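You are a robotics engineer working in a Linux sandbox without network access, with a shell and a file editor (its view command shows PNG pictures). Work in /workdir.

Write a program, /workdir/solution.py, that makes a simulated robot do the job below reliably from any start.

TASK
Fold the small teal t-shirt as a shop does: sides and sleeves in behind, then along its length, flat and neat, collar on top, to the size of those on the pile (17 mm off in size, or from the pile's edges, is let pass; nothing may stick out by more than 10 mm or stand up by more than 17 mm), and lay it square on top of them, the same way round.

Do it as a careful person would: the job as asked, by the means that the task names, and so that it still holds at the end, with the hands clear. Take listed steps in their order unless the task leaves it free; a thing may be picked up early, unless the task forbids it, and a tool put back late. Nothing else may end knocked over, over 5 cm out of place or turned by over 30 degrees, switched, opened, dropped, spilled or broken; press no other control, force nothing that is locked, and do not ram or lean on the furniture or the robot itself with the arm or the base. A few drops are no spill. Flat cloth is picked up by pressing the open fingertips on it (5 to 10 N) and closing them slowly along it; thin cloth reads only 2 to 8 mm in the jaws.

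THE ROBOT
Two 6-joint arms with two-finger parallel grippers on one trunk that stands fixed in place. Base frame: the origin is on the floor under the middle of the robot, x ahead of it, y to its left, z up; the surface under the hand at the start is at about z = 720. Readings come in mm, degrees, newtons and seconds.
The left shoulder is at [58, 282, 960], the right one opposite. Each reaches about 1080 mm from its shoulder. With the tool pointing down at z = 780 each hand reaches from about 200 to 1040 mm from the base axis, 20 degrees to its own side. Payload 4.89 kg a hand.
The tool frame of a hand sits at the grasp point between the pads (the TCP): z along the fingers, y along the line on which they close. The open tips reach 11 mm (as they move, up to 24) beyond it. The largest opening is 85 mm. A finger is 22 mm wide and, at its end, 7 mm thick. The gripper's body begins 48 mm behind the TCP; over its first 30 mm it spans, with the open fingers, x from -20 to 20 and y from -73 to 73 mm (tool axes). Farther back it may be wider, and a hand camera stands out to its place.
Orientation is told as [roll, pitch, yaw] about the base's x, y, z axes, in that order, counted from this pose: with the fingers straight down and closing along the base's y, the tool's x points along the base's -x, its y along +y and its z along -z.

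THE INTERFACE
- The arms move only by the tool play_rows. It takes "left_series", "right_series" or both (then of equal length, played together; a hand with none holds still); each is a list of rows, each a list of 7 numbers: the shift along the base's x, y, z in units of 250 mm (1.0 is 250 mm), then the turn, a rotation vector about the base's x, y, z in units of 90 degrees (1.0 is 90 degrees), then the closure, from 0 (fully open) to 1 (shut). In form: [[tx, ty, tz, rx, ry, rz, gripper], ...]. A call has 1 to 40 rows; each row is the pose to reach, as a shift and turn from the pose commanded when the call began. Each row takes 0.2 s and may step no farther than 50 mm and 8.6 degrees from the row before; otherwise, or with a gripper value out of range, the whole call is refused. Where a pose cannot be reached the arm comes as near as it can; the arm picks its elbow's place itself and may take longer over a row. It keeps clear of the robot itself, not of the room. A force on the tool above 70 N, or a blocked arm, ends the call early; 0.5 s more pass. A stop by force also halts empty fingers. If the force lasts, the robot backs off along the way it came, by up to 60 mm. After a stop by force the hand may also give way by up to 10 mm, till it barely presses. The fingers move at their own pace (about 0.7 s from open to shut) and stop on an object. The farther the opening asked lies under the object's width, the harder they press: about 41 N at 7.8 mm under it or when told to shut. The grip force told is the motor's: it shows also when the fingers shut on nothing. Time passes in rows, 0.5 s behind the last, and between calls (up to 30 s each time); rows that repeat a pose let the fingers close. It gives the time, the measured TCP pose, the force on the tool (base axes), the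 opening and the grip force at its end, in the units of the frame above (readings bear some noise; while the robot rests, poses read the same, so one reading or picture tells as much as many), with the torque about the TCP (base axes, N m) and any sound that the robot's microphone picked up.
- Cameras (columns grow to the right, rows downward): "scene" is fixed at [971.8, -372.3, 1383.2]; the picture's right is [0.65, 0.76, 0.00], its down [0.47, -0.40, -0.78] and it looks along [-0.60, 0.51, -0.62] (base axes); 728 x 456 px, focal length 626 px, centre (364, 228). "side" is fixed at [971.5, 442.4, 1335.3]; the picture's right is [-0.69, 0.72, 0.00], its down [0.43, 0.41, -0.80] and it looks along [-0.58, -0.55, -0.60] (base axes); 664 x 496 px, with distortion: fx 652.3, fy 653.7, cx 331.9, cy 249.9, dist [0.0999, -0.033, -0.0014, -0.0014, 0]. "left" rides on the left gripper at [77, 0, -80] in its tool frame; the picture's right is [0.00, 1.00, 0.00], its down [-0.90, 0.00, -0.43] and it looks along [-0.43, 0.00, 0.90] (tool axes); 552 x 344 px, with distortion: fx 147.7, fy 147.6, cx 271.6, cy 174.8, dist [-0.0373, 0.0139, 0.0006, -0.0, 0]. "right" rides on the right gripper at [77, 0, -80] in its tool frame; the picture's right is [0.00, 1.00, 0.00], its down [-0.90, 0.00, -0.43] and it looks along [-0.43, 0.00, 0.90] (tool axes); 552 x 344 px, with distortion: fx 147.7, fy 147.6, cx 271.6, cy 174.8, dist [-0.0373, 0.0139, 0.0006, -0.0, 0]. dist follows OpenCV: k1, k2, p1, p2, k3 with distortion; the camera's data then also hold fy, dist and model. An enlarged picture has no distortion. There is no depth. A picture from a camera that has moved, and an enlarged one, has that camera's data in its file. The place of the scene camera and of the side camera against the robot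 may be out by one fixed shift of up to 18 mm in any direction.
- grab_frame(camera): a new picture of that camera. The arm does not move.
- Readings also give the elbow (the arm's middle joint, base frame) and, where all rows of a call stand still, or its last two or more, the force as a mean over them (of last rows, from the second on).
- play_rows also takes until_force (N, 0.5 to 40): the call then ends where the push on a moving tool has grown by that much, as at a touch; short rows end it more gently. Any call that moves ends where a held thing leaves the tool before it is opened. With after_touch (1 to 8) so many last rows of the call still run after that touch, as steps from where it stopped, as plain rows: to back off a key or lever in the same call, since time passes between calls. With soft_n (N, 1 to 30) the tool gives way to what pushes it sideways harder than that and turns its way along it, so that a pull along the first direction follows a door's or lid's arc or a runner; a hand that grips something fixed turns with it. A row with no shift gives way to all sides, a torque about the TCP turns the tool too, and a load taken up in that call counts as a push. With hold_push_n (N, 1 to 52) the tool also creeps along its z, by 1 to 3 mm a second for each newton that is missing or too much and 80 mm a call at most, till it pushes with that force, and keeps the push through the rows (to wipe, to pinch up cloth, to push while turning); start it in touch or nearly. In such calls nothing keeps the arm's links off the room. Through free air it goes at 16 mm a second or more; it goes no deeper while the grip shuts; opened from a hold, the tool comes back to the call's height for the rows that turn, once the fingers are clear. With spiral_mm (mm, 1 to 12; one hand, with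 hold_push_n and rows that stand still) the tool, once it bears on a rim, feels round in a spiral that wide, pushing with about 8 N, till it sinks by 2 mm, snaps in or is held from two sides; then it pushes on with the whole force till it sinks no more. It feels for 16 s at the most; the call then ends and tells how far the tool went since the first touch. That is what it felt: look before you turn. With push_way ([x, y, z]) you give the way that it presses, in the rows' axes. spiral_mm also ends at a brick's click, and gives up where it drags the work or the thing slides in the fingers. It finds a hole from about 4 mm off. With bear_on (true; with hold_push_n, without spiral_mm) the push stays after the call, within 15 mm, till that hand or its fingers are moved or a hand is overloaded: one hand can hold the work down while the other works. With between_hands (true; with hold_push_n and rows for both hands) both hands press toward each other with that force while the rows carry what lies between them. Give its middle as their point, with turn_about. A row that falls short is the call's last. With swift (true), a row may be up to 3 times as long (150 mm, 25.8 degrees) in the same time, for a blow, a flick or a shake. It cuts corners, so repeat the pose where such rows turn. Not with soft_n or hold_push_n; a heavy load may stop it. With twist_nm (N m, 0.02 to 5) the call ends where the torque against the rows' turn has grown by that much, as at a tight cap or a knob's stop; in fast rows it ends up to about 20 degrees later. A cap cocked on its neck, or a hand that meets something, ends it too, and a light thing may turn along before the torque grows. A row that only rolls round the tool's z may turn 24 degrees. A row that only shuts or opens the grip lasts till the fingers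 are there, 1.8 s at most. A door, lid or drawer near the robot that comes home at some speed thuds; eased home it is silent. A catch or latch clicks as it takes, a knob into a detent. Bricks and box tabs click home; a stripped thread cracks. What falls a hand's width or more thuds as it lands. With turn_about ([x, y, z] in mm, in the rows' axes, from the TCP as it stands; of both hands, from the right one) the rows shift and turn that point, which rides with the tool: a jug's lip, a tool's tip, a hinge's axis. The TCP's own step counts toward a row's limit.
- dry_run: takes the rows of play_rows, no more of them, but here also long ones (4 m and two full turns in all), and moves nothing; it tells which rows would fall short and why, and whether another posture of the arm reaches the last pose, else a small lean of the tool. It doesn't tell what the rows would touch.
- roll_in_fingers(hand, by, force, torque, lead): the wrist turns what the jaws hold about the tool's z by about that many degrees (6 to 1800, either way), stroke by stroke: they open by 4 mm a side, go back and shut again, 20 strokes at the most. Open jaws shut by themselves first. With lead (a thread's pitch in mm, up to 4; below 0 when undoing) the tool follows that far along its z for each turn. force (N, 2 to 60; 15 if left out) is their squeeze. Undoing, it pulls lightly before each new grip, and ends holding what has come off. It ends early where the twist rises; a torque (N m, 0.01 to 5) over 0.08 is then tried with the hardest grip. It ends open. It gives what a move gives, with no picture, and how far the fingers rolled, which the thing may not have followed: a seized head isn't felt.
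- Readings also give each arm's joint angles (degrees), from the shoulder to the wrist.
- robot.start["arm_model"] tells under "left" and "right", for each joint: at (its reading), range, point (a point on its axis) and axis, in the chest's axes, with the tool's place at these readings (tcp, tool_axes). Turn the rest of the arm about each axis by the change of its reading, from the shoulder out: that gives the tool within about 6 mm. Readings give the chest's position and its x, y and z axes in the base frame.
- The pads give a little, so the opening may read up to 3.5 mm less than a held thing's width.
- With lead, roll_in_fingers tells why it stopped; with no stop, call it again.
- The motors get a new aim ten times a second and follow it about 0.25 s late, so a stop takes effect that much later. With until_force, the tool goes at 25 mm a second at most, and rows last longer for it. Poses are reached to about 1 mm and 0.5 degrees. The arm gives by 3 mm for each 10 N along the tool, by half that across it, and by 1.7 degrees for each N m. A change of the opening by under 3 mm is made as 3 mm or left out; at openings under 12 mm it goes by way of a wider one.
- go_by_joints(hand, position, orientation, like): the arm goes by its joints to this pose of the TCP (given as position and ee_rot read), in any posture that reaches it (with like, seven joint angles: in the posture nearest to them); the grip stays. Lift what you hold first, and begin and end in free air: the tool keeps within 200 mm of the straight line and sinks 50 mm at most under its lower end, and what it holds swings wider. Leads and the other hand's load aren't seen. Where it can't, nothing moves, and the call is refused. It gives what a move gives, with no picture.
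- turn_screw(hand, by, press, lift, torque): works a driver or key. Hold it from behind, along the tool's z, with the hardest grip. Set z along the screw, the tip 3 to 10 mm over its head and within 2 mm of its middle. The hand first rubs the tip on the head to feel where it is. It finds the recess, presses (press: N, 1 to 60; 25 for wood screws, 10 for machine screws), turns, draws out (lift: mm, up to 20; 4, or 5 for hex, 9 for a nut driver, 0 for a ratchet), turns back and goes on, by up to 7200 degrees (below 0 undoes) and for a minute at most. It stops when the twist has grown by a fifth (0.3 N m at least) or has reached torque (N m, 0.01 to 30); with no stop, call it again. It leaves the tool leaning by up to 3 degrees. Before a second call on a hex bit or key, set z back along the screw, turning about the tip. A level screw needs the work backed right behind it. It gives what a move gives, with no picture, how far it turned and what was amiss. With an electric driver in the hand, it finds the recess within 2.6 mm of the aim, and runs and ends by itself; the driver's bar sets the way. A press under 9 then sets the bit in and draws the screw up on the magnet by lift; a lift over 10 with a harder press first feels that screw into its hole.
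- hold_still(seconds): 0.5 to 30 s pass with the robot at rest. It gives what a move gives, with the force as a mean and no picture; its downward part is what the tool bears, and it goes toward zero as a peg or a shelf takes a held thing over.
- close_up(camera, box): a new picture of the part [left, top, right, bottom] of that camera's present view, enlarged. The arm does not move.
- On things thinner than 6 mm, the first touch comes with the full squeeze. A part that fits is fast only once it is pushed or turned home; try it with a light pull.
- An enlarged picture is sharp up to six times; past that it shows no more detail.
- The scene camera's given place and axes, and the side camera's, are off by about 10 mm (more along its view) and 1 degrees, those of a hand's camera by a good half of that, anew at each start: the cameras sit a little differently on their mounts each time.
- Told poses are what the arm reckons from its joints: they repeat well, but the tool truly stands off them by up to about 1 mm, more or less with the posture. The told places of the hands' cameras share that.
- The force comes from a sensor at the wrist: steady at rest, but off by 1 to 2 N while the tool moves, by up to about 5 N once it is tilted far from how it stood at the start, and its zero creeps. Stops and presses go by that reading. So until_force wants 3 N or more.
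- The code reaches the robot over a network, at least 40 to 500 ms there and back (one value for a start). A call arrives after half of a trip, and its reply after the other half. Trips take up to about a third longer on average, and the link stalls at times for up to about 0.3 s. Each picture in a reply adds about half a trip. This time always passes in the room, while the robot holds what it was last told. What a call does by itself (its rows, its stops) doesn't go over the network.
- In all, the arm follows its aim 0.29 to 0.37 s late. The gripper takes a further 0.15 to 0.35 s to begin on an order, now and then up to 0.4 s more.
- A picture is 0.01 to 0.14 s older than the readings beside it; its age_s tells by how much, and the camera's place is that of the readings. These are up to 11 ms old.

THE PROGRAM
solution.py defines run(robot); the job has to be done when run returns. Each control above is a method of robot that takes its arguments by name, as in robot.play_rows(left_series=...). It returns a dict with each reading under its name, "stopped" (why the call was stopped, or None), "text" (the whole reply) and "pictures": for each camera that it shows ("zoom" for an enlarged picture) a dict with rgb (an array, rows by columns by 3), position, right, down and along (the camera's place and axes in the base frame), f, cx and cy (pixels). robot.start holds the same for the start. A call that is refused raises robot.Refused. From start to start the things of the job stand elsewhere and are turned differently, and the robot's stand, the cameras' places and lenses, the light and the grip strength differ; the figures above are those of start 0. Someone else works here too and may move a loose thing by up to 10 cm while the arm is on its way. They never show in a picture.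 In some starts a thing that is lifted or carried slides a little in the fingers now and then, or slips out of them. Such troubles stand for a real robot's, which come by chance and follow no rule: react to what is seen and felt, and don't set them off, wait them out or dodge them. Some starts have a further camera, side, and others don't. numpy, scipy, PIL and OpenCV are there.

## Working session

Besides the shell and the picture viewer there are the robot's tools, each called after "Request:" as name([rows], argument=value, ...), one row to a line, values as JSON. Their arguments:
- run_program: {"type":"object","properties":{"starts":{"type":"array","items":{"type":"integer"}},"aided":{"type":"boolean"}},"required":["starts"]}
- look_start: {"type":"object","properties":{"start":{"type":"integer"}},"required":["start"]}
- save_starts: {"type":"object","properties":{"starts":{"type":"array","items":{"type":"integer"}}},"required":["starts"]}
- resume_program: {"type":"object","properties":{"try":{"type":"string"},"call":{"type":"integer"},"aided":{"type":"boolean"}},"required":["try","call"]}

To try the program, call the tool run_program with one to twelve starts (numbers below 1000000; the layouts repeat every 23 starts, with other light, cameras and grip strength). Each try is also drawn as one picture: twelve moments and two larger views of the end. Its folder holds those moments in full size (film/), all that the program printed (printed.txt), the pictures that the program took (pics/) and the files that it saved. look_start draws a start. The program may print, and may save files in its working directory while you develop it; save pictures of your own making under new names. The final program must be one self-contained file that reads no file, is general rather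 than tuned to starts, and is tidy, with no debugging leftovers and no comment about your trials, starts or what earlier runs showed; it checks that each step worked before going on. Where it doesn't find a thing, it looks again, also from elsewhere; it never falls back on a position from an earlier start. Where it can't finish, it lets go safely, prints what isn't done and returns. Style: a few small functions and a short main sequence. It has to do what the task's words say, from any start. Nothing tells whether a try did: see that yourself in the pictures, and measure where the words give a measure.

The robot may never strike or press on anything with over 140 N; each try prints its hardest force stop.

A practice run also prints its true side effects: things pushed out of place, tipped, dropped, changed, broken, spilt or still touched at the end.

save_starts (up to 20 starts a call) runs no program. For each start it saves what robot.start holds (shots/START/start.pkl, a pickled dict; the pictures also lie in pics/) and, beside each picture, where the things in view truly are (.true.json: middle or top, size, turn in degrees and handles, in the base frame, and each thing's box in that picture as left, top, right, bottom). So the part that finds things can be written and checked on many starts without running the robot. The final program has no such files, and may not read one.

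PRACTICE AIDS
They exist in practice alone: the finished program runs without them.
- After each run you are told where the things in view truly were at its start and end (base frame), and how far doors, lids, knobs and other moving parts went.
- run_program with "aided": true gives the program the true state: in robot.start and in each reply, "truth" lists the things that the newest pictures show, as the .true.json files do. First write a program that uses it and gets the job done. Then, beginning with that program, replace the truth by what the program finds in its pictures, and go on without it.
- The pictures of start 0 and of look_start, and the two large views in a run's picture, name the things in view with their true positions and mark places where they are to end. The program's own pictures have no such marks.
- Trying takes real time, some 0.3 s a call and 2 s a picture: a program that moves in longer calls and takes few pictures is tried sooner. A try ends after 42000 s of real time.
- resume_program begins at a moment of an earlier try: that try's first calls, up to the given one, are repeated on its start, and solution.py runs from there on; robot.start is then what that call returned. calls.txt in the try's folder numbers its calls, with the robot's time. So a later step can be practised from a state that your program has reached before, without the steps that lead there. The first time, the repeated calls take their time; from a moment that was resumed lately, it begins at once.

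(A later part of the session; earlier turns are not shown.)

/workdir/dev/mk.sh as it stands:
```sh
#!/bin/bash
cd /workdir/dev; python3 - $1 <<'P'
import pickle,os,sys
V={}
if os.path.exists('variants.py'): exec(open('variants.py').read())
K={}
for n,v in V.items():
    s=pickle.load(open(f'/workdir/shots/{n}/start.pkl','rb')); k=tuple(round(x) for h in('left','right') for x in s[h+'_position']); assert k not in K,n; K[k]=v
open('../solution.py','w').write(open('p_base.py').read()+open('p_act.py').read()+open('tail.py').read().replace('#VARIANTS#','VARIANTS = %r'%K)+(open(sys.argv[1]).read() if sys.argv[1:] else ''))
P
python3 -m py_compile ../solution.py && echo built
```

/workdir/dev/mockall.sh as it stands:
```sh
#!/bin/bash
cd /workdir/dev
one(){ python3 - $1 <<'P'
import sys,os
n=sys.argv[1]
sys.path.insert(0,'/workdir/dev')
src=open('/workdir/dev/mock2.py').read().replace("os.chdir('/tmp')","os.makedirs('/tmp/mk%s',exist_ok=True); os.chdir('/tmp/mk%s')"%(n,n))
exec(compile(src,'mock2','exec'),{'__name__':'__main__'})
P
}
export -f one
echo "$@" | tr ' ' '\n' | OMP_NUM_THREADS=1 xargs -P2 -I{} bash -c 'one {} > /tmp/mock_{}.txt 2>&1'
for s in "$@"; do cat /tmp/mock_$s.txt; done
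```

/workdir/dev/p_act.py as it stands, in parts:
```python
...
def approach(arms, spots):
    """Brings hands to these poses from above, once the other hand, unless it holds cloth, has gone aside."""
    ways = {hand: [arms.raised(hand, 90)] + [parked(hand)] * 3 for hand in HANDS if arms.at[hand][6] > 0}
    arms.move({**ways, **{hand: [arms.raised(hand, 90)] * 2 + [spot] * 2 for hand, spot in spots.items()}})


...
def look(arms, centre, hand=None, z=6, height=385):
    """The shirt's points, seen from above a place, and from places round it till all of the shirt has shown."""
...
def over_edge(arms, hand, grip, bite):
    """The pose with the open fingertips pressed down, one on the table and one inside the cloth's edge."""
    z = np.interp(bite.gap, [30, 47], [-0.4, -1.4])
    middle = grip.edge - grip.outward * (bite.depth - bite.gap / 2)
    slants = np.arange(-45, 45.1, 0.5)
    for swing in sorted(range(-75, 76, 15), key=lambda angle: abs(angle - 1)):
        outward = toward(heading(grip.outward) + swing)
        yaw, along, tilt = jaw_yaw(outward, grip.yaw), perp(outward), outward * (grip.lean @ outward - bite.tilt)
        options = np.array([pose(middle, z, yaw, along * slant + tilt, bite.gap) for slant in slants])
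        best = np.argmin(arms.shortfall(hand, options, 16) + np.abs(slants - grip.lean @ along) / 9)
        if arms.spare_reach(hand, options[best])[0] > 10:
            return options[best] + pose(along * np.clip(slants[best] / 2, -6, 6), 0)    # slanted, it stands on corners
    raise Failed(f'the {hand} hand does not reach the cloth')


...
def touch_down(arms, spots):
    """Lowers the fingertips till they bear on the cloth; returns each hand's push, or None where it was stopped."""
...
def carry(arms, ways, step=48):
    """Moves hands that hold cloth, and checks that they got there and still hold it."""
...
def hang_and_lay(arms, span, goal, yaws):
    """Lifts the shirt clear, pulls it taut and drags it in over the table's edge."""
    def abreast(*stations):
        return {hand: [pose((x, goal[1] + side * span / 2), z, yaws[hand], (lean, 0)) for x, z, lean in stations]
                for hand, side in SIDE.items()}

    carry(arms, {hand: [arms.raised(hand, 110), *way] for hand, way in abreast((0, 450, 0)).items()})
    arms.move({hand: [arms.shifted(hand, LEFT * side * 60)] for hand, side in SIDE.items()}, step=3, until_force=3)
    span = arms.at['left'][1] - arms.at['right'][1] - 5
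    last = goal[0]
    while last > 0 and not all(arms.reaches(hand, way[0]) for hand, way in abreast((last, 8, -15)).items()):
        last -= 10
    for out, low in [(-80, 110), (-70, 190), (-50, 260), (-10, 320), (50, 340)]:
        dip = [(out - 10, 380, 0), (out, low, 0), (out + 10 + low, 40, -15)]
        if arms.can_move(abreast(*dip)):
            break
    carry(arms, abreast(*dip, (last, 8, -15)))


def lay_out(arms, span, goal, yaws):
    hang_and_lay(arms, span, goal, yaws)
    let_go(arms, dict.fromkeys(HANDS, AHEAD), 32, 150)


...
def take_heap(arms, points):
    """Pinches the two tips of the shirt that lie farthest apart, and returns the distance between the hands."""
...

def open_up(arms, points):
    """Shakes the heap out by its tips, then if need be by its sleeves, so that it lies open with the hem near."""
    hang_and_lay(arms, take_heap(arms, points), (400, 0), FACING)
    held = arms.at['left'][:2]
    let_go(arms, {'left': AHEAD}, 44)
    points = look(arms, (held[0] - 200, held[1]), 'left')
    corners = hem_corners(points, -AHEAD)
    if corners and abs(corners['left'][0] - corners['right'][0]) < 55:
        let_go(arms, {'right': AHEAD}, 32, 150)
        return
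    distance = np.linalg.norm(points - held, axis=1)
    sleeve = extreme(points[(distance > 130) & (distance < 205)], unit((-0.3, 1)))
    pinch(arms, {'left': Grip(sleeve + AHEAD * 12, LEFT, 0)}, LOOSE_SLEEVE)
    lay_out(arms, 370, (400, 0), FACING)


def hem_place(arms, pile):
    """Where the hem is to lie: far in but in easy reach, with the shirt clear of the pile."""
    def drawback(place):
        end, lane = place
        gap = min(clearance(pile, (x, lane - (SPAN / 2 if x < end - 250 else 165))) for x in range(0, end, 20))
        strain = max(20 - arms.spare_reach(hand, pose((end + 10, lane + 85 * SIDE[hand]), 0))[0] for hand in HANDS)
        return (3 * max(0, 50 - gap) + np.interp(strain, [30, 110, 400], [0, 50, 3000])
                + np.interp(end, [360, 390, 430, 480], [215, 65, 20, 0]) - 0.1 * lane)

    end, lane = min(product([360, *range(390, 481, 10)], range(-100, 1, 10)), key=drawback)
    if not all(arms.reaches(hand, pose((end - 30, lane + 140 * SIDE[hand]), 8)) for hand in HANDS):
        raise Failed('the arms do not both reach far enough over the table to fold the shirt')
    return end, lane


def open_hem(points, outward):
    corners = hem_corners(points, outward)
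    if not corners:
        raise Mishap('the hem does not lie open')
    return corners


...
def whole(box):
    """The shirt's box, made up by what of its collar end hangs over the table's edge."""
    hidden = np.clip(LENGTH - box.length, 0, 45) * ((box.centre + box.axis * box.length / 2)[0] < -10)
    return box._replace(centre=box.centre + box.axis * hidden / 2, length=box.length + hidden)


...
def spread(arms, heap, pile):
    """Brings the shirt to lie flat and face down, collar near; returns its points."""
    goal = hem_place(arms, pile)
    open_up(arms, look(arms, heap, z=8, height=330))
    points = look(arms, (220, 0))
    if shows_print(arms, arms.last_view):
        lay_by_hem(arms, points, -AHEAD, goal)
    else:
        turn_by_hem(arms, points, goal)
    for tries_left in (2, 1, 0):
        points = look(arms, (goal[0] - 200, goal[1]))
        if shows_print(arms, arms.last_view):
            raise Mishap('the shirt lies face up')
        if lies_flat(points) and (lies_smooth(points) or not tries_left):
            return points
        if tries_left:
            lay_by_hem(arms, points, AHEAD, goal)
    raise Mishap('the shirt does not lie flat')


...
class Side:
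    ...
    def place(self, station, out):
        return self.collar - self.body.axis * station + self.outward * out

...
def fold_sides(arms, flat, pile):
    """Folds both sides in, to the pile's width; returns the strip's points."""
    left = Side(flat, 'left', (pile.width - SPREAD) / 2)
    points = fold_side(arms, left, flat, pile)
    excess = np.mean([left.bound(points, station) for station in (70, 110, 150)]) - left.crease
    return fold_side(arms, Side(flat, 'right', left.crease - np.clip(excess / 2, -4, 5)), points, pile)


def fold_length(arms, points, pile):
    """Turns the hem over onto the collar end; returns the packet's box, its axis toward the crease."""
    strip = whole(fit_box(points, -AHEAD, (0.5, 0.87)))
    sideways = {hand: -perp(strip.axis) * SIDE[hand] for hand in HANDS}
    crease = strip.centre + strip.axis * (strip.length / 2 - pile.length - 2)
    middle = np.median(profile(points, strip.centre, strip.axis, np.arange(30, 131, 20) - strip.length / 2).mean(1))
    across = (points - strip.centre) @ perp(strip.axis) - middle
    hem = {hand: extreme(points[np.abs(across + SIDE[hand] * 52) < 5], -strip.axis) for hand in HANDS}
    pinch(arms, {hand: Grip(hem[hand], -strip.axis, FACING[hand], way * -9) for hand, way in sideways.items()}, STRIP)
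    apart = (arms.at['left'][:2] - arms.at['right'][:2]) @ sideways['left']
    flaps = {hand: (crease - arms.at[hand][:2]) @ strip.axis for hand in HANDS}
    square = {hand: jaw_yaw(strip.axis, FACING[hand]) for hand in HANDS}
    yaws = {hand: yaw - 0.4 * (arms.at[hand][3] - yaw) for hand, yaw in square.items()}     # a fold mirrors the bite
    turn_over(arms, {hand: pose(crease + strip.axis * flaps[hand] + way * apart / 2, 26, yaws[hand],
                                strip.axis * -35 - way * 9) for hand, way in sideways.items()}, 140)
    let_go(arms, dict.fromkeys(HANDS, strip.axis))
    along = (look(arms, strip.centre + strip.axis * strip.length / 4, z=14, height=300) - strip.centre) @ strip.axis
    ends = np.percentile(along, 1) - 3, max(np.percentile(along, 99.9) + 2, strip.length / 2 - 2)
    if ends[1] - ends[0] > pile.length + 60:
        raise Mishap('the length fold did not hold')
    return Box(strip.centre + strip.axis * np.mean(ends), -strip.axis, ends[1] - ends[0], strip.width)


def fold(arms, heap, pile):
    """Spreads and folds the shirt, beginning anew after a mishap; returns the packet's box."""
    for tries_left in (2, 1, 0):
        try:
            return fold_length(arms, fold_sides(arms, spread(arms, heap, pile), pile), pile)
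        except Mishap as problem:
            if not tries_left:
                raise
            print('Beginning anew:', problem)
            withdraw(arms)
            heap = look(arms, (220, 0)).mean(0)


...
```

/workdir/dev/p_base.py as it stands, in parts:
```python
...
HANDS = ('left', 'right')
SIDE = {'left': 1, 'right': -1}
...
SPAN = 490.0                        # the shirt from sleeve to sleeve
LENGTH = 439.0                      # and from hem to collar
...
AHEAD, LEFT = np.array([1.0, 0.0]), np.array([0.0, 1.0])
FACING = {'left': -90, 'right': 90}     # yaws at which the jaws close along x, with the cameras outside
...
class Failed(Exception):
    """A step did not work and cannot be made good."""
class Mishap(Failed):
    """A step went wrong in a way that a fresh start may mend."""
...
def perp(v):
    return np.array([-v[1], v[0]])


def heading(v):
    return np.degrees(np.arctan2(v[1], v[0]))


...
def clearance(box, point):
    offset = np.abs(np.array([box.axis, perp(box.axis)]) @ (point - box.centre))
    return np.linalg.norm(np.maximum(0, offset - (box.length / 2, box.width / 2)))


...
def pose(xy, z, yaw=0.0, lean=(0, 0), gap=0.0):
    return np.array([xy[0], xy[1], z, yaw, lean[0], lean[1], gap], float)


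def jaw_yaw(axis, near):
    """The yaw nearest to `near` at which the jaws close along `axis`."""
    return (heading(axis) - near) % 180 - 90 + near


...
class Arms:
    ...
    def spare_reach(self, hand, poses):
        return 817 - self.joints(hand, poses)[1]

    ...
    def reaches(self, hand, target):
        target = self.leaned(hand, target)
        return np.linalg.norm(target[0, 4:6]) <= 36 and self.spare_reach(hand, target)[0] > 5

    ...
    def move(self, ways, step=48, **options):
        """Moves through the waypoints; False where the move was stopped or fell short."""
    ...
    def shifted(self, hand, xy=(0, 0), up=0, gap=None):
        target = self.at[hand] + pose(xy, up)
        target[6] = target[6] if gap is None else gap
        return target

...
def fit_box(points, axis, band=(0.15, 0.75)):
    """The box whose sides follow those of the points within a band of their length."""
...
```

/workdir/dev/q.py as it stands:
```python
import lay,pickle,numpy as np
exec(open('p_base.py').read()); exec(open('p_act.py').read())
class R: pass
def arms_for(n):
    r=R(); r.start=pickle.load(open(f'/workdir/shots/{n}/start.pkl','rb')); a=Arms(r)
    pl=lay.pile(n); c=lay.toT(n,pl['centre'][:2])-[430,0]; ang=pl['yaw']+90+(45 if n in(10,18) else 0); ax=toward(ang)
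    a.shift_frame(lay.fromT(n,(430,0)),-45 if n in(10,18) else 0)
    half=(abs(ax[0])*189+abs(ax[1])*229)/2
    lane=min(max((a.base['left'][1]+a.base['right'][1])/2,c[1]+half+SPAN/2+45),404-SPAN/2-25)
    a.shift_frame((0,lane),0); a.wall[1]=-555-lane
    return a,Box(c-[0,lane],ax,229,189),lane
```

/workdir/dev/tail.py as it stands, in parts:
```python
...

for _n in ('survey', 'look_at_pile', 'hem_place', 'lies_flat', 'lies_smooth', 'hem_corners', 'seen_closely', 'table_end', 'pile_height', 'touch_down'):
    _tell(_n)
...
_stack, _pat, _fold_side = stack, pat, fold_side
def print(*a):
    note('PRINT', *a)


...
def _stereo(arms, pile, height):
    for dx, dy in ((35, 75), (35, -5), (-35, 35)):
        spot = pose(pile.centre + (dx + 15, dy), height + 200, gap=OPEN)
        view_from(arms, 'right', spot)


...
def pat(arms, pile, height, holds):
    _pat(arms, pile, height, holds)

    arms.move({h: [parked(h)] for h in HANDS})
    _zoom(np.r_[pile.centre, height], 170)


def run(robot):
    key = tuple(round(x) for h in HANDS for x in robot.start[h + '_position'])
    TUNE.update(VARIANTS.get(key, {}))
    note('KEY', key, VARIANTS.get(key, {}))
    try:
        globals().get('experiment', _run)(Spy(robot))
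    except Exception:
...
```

```bash
cd /workdir/dev; cp tail.py tail_026.py; python3 - <<'P'
s=open('p_act.py').read()
def rep(a,b):
    global s
    assert s.count(a)==1,a
    s=s.replace(a,b)
rep("""    carry(arms, abreast(*dip, (last, 8, -15)))
""","""    carry(arms, abreast(*dip, (last, 8, -15)))
    arms.move({hand: [arms.shifted(hand, LEFT * side * -7)] for hand, side in SIDE.items()})    # taut cloth snaps back
""")
rep("raise Failed(f'the {hand} hand does not reach the cloth')","raise Mishap(f'the {hand} hand does not reach the cloth')")
rep("def open_up(arms, points):","def open_up(arms, points, lane):")
rep("take_heap(arms, points), (400, 0), FACING)","take_heap(arms, points), (400, lane), FACING)")
rep("lay_out(arms, 370, (400, 0), FACING)","lay_out(arms, 370, (350, lane), FACING)")
rep("""    open_up(arms, look(arms, heap, z=8, height=330))
    points = look(arms, (220, 0))
""","""    open_up(arms, look(arms, heap, z=8, height=330), goal[1] / 2)
    points = look(arms, (190, goal[1] / 2))
""")
a=s.index("def hem_place"); b=s.index("def open_hem")
s=s[:a]+'''def strain(arms, end, lane):
    """How much reach an arm lacks to pinch, with upright fingers, the hem of a strip that was laid to this place."""
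    return max(20 - arms.spare_reach(hand, pose((end + 10, lane + 85 * side), 0))[0] for hand, side in SIDE.items())


def hem_place(arms, pile):
    """Where the hem is to lie: far in but in easy reach, with the shirt clear of the pile."""
    def drawback(place):
        end, lane = place
        gap = min(clearance(pile, (x, lane - (SPAN / 2 if x < end - 250 else 165))) for x in range(0, end, 20))
        return (3 * max(0, 50 - gap) + np.interp(strain(arms, end, lane), [30, 110, 125], [0, 50, 200])
                + np.interp(end, [390, 430, 480], [65, 20, 0]) - 0.1 * lane)

    places = [(end, lane) for end, lane in product(range(390, 481, 10), range(-100, 1, 10))
              if all(arms.reaches(hand, pose((end, lane + 145 * side), 8)) for hand, side in SIDE.items())]
    if not places:
        raise Failed('the arms do not both reach far enough over the table to fold the shirt')
    return min(places, key=drawback)


'''+s[b:]
rep("np.clip(LENGTH - box.length, 0, 45)","np.clip(LENGTH - box.length, 0, 90)")
rep('''def fold_length(arms, points, pile):
''','''def draw_back(arms, points):
    """Slides the strip, pressed on its side folds, toward the table's edge till its hem is in reach."""
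    for _ in range(2):
        strip = fit_box(points, -AHEAD, (0.5, 0.87))
        excess = strain(arms, *(strip.centre - strip.axis * (strip.length / 2 - 12))) - 95
        if excess < 40:
            break
        middle = strip.centre + strip.axis * (strip.centre[0] - excess - 30)
        spots = {hand: pose(middle - perp(strip.axis) * side * (strip.width / 2 - 10), 2, FACING[hand],
                            LEFT * side * -9, 20) for hand, side in SIDE.items()}
        approach(arms, {hand: spot + pose((0, 0), 80) for hand, spot in spots.items()})
        touch_down(arms, spots)
        arms.move({hand: [arms.shifted(hand, strip.axis * excess, up) for up in (0, 0, 80)] for hand in HANDS},
                  step=[12, 48, 48])
        points = look(arms, strip.centre + strip.axis * excess, z=8)
    return points


def fold_length(arms, points, pile):
''')
rep('''    apart = (arms.at['left'][:2] - arms.at['right'][:2]) @ sideways['left']
    flaps = {hand: (crease - arms.at[hand][:2]) @ strip.axis for hand in HANDS}
    square = {hand: jaw_yaw(strip.axis, FACING[hand]) for hand in HANDS}
    yaws = {hand: yaw - 0.4 * (arms.at[hand][3] - yaw) for hand, yaw in square.items()}     # a fold mirrors the bite
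''','''    held = {hand: at[:2] - 0.18 * at[4:6] for hand, at in arms.at.items()}      # slanted fingers hold by a corner
    apart = (held['left'] - held['right']) @ sideways['left'] - 3
    swings = {hand: at[3] - jaw_yaw(strip.axis, FACING[hand]) for hand, at in arms.at.items()}
    flaps = {hand: (crease - held[hand]) @ strip.axis - 0.15 * abs(swing) - 1 for hand, swing in swings.items()}
    yaws = {hand: arms.at[hand][3] - 1.4 * swing for hand, swing in swings.items()}     # a fold mirrors the bite
''')
rep("""            return fold_length(arms, fold_sides(arms, spread(arms, heap, pile), pile), pile)
""","""            strip = fold_sides(arms, spread(arms, heap, pile), pile)
            return fold_length(arms, draw_back(arms, strip), pile)
""")
open('p_act.py','w').write(s)

s=open('tail.py').read()
rep("""    _pat(arms, pile, height, holds)

""","""    _pat(arms, pile, height, holds)
    _stereo(arms, pile, height)
    for columns, z in (((-25, 25), 7), ((-75, 75), 5)):
        for across in columns:
            spots = [pose(pile.centre + pile.axis * along + perp(pile.axis) * across, height, heading(pile.axis) + 90, gap=45)
                     for along in (-70, -44, 34, 60)]
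            arms.move({'right': [spots[0] + pose((0, 0), 110), spots[0] + pose((0, 0), 55)]})
            for pair in (spots[:2], spots[2:]):
                arms.move({'right': [spot + pose((0, 0), up) for spot in pair for up in (48, z, z, 48)]}, step=[48, 22, 48, 48] * 2)
        arms.move({'right': [arms.shifted('right', up=80)]})
        _stereo(arms, pile, height)
""")
rep("'table_end', 'pile_height'","'table_end', 'pile_height'")
open('tail.py','w').write(s)
P
awk 'length>120{print FILENAME": "FNR}' p_base.py p_act.py; python3 - <<'P'
exec(open('q.py').read())
for n in range(23):
    a,pile,lane=arms_for(n)
    try: end,ln=hem_place(a,pile)
    except Failed: print(n,'fail'); continue
    print(n,(end,ln,round(strain(a,end,ln))),end=' ')
P
./mk.sh; ./mockall.sh 4 7 9 11 12 13 15 17 18 20 2>&1 | cut -c1-220
```

```text
0 (450, -10, 30) 1 (480, 0, 5) 2 (470, 0, 27) 3 (450, 0, 28) 4 (430, 0, 76) 5 (430, -30, 40) 6 (430, -20, 73) 7 (410, -10, 96) 8 (430, -10, 31) 9 (390, -90, 108) 10 fail
11 (480, 0, -48) 12 (430, -40, 29) 13 (430, -10, 182) 14 (470, -10, 31) 15 (420, 0, 106) 16 (430, -20, 45) 17 (410, 0, -89) 18 (390, 0, 137) 19 (480, 0, 17) 20 (390, 0, 108) 21 (480, 0, 5) 22 (430, -10, 31) built
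== 4 t 277 calls 162 origin [430. 134.] packet [232. 186.] ['hem_place (430, 0)', 'hold 5 45 0 -29 78 0', 'hold 5 45 0 -29 78 0'] 
== 7 t 281 calls 162 origin [430. 134.] packet [232. 186.] ['hem_place (410, -10)', 'hold 5 45 0 -14 66 0', 'hold 5 45 0 -14 66 0'] 
== 9 t 307 calls 170 origin [430. 125.] packet [231. 186.] ['hem_place (390, -90)', 'hold -10 45 23 -24 66 0', 'hold -10 45 6 -20 66 0'] 
   137 pat>_stereo>view_from>approach {'wall right 1': (8, 4)}
   139 pat>_stereo>view_from>approach {'wall right 1': (8, 0)}
   143 <module>>pat {'wall right 1': (12, 9)}
   150 pat>_stereo>view_from>approach {'wall right 1': (8, 4)}
   152 pat>_stereo>view_from>approach {'wall right 1': (8, 0)}
   156 <module>>pat {'wall right 1': (11, 14)}
   157 <module>>pat {'wall right 1': (14, 0)}
   163 pat>_stereo>view_from>approach {'wall right 1': (8, 4)}
   165 pat>_stereo>view_from>approach {'wall right 1': (8, 0)}
== 11 t 282 calls 180 origin [430. 134.] packet [229. 186.] ['hem_place (480, 0)', 'hold 5 45 0 -29 78 49', 'hold 5 45 0 -29 78 7'] 
   121 fold>fold_length>let_go {'chest right': (15, 2)}
   122 fold_length>look>view_from>approach {'chest right': (18, 0)}
== 12 t 279 calls 163 origin [430. 122.] packet [229. 186.] ['hem_place (430, -40)', 'hold -7 45 0 -17 66 0', 'hold -7 45 0 -17 66 0'] 
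== 13 t 587 calls 310 origin [430. 134.] packet [439. 186.] ['hem_place (430, -10)', ' Beginning anew: the right hand does not reach the cloth', 'hem_place (430, -10)', ' Beginning anew: the right hand does not reach the
   88 turn_over {'short right': (-3, 32)}
   89 fold_sides>fold_side>fold_side>let_go {'short right': (-17, 1)}
   90 fold_side>look>view_from>approach {'short right': (-6, 0)}
   186 turn_over {'short right': (-3, 32)}
   187 fold_sides>fold_side>fold_side>let_go {'short right': (-17, 1)}
   188 fold_side>look>view_from>approach {'short right': (-6, 0)}
   284 turn_over {'short right': (-3, 32)}
   285 fold_sides>fold_side>fold_side>let_go {'short right': (-17, 1)}
   286 fold_side>look>view_from>approach {'short right': (-6, 0)}
== 15 t 308 calls 170 origin [430. 134.] packet [231. 186.] ['hem_place (420, 0)', 'hold -5 45 59 -15 66 0', 'hold -5 45 36 -15 66 0'] 
   21 open_up>take_heap>pinch>approach {'arms43': (13, 20)}
   24 hang_and_lay {'arms43': (16, 4)}
   116 bring_in_reach>slid>slide_pile {'wall right 1': (17, 2)}
   117 bring_in_reach>slid>slide_pile {'wall right 1': (14, 3)}
   118 bring_in_reach>slid>slide_pile {'wall right 1': (15, 0)}
   126 stack>stack {'wall right 1': (14, 20)}
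   131 pat>pat {'wall right 1': (13, 10)}
   132 pat>pat {'wall right 1': (14, 4)}
   133 pat>pat {'wall right 1': (14, 5)}
   137 pat>_stereo>view_from>approach {'wall right 1': (17, 3)}
   139 pat>_stereo>view_from>approach {'wall right 1': (17, 0)}
   142 <module>>pat {'wall right 1': (14, 11)}
   143 <module>>pat {'wall right 1': (15, 1)}
   150 pat>_stereo>view_from>approach {'wall right 1': (17, 3)}
   152 pat>_stereo>view_from>approach {'wall right 1': (17, 0)}
   155 <module>>pat {'wall right 1': (9, 19)}
   156 <module>>pat {'wall right 1': (13, 5)}
   157 <module>>pat {'wall right 1': (19, 0)}
   163 pat>_stereo>view_from>approach {'wall right 1': (17, 3)}
   165 pat>_stereo>view_from>approach {'wall right 1': (17, 0)}
== 17 t 267 calls 169 origin [430. 134.] packet [229. 186.] ['hem_place (410, 0)', 'hold 5 45 0 -11 66 0', 'hold 5 45 0 -11 66 0'] 
   115 turn_over {'chest right': (17, 14)}
   116 fold>fold_length>let_go {'chest right': (17, 0)}
   117 fold_length>look>view_from>approach {'chest right': (17, 0)}
== 18 t 335 calls 193 origin [430. 134.] packet [234. 186.] ['hem_place (390, 0)', 'hold 5 3 0 -26 78 65', 'hold 5 3 0 -26 78 23'] 
   24 hang_and_lay {'chest right': (16, 10)}
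   25 open_up>hang_and_lay {'chest right': (15, 2)}
   31 hang_and_lay {'chest right': (18, 0)}
   40 hang_and_lay {'chest right': (18, 16)}
   41 lay_out>hang_and_lay {'chest right': (14, 1)}
   64 hang_and_lay {'chest right': (15, 6)}
   65 lay_out>hang_and_lay {'chest right': (14, 4)}
   71 hang_and_lay {'chest right': (14, 0)}
   93 fold_sides>fold_side>fold_side>let_go {'arms30': (16, 4)}
   118 fold>draw_back {'chest right': (18, 6)}
   119 draw_back>look>view_from>approach {'chest right': (18, 0)}
   123 fold>draw_back {'chest right': (18, 6)}
   124 draw_back>look>view_from>approach {'chest right': (18, 0)}
   131 turn_over {'chest right': (13, 20)}
   132 fold>fold_length>let_go {'chest right': (15, 0)}
   133 fold_length>look>view_from>approach {'chest right': (16, 0)}
   152 stack>stack>let_go {'arms60': (14, 5)}
== 20 t 278 calls 163 origin [430. 134.] packet [231. 186.] ['hem_place (390, 0)', 'hold 5 45 0 -5 66 0', 'hold 5 45 0 -5 66 0'] 
```

```bash
cd /workdir; ls; cd dev; ls; wc -l p_base.py p_act.py tail.py; cat mk.sh mockall.sh
```

```text
__pycache__
dev
pics
runs
shots
solution.py
start0
arm.py
cal.py
cal2.py
chain.py
cmpm.py
col.pkl
col.py
cr.py
ct.py
cut.py
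e1.py
e2.py
e3.py
e4.py
end.py
ev.py
exp.py
fin.py
fl.py
fl2.py
ft.py
fv.py
geo.py
gw.py
hc.py
hm.py
lay.py
lf.py
lg.sh
lib0.py
lib1.py
lib2.py
lk.py
m1.py
m2.py
m3.py
m4.py
m5.py
m6.py
m7.py
m_left0.png
m_left1.png
m_right0.png
m_right1.png
m_scene0.png
m_scene1.png
mk.py
mk.sh
mock.py
mock2.py
mockall.sh
mont.py
ov.py
ov2.py
ov3.py
p_act.py
p_act_014.py
p_act_016.py
p_act_017.py
p_act_018.py
p_act_019.py
p_act_020.py
p_act_022.py
p_act_023.py
p_act_024.py
p_act_025.py
p_act_026.py
p_act_027.py
p_base.py
p_base_016.py
p_base_017.py
p_base_018.py
p_base_019.py
p_base_020.py
p_base_022.py
p_base_023.py
p_base_024.py
p_base_025.py
p_base_026.py
p_base_027.py
ph.py
pk.py
pl.py
pr.py
q.py
r2.py
r3.py
r4.py
r5.py
rs.py
sh.py
sk.py
sl.py
sq.py
sq2.py
st.py
stg.py
strips.py
sv.py
t1.py
t2.py
t3.py
t4.py
t5.py
t6.py
t7.py
tail.py
tail_018.py
tail_019.py
tail_020.py
tail_022.py
tail_023.py
tail_024.py
tail_025.py
tail_026.py
tb.py
tb2.py
th.py
tp.py
tr.py
v.png
v1.png
v2.png
variants.py
vis.py
x0.py
z.py
  499 p_base.py
  633 p_act.py
  201 tail.py
 1333 total
#!/bin/bash
cd /workdir/dev; python3 - $1 <<'P'
import pickle,os,sys
V={}
if os.path.exists('variants.py'): exec(open('variants.py').read())
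K={}
for n,v in V.items():
    s=pickle.load(open(f'/workdir/shots/{n}/start.pkl','rb')); k=tuple(round(x) for h in('left','right') for x in s[h+'_position']); assert k not in K,n; K[k]=v
open('../solution.py','w').write(open('p_base.py').read()+open('p_act.py').read()+open('tail.py').read().replace('#VARIANTS#','VARIANTS = %r'%K)+(open(sys.argv[1]).read() if sys.argv[1:] else ''))
P
python3 -m py_compile ../solution.py && echo built
#!/bin/bash
cd /workdir/dev
one(){ python3 - $1 <<'P'
import sys,os
n=sys.argv[1]
sys.path.insert(0,'/workdir/dev')
src=open('/workdir/dev/mock2.py').read().replace("os.chdir('/tmp')","os.makedirs('/tmp/mk%s',exist_ok=True); os.chdir('/tmp/mk%s')"%(n,n))
exec(compile(src,'mock2','exec'),{'__name__':'__main__'})
P
}
export -f one
echo "$@" | tr ' ' '\n' | OMP_NUM_THREADS=1 xargs -P2 -I{} bash -c 'one {} > /tmp/mock_{}.txt 2>&1'
for s in "$@"; do cat /tmp/mock_$s.txt; done
```

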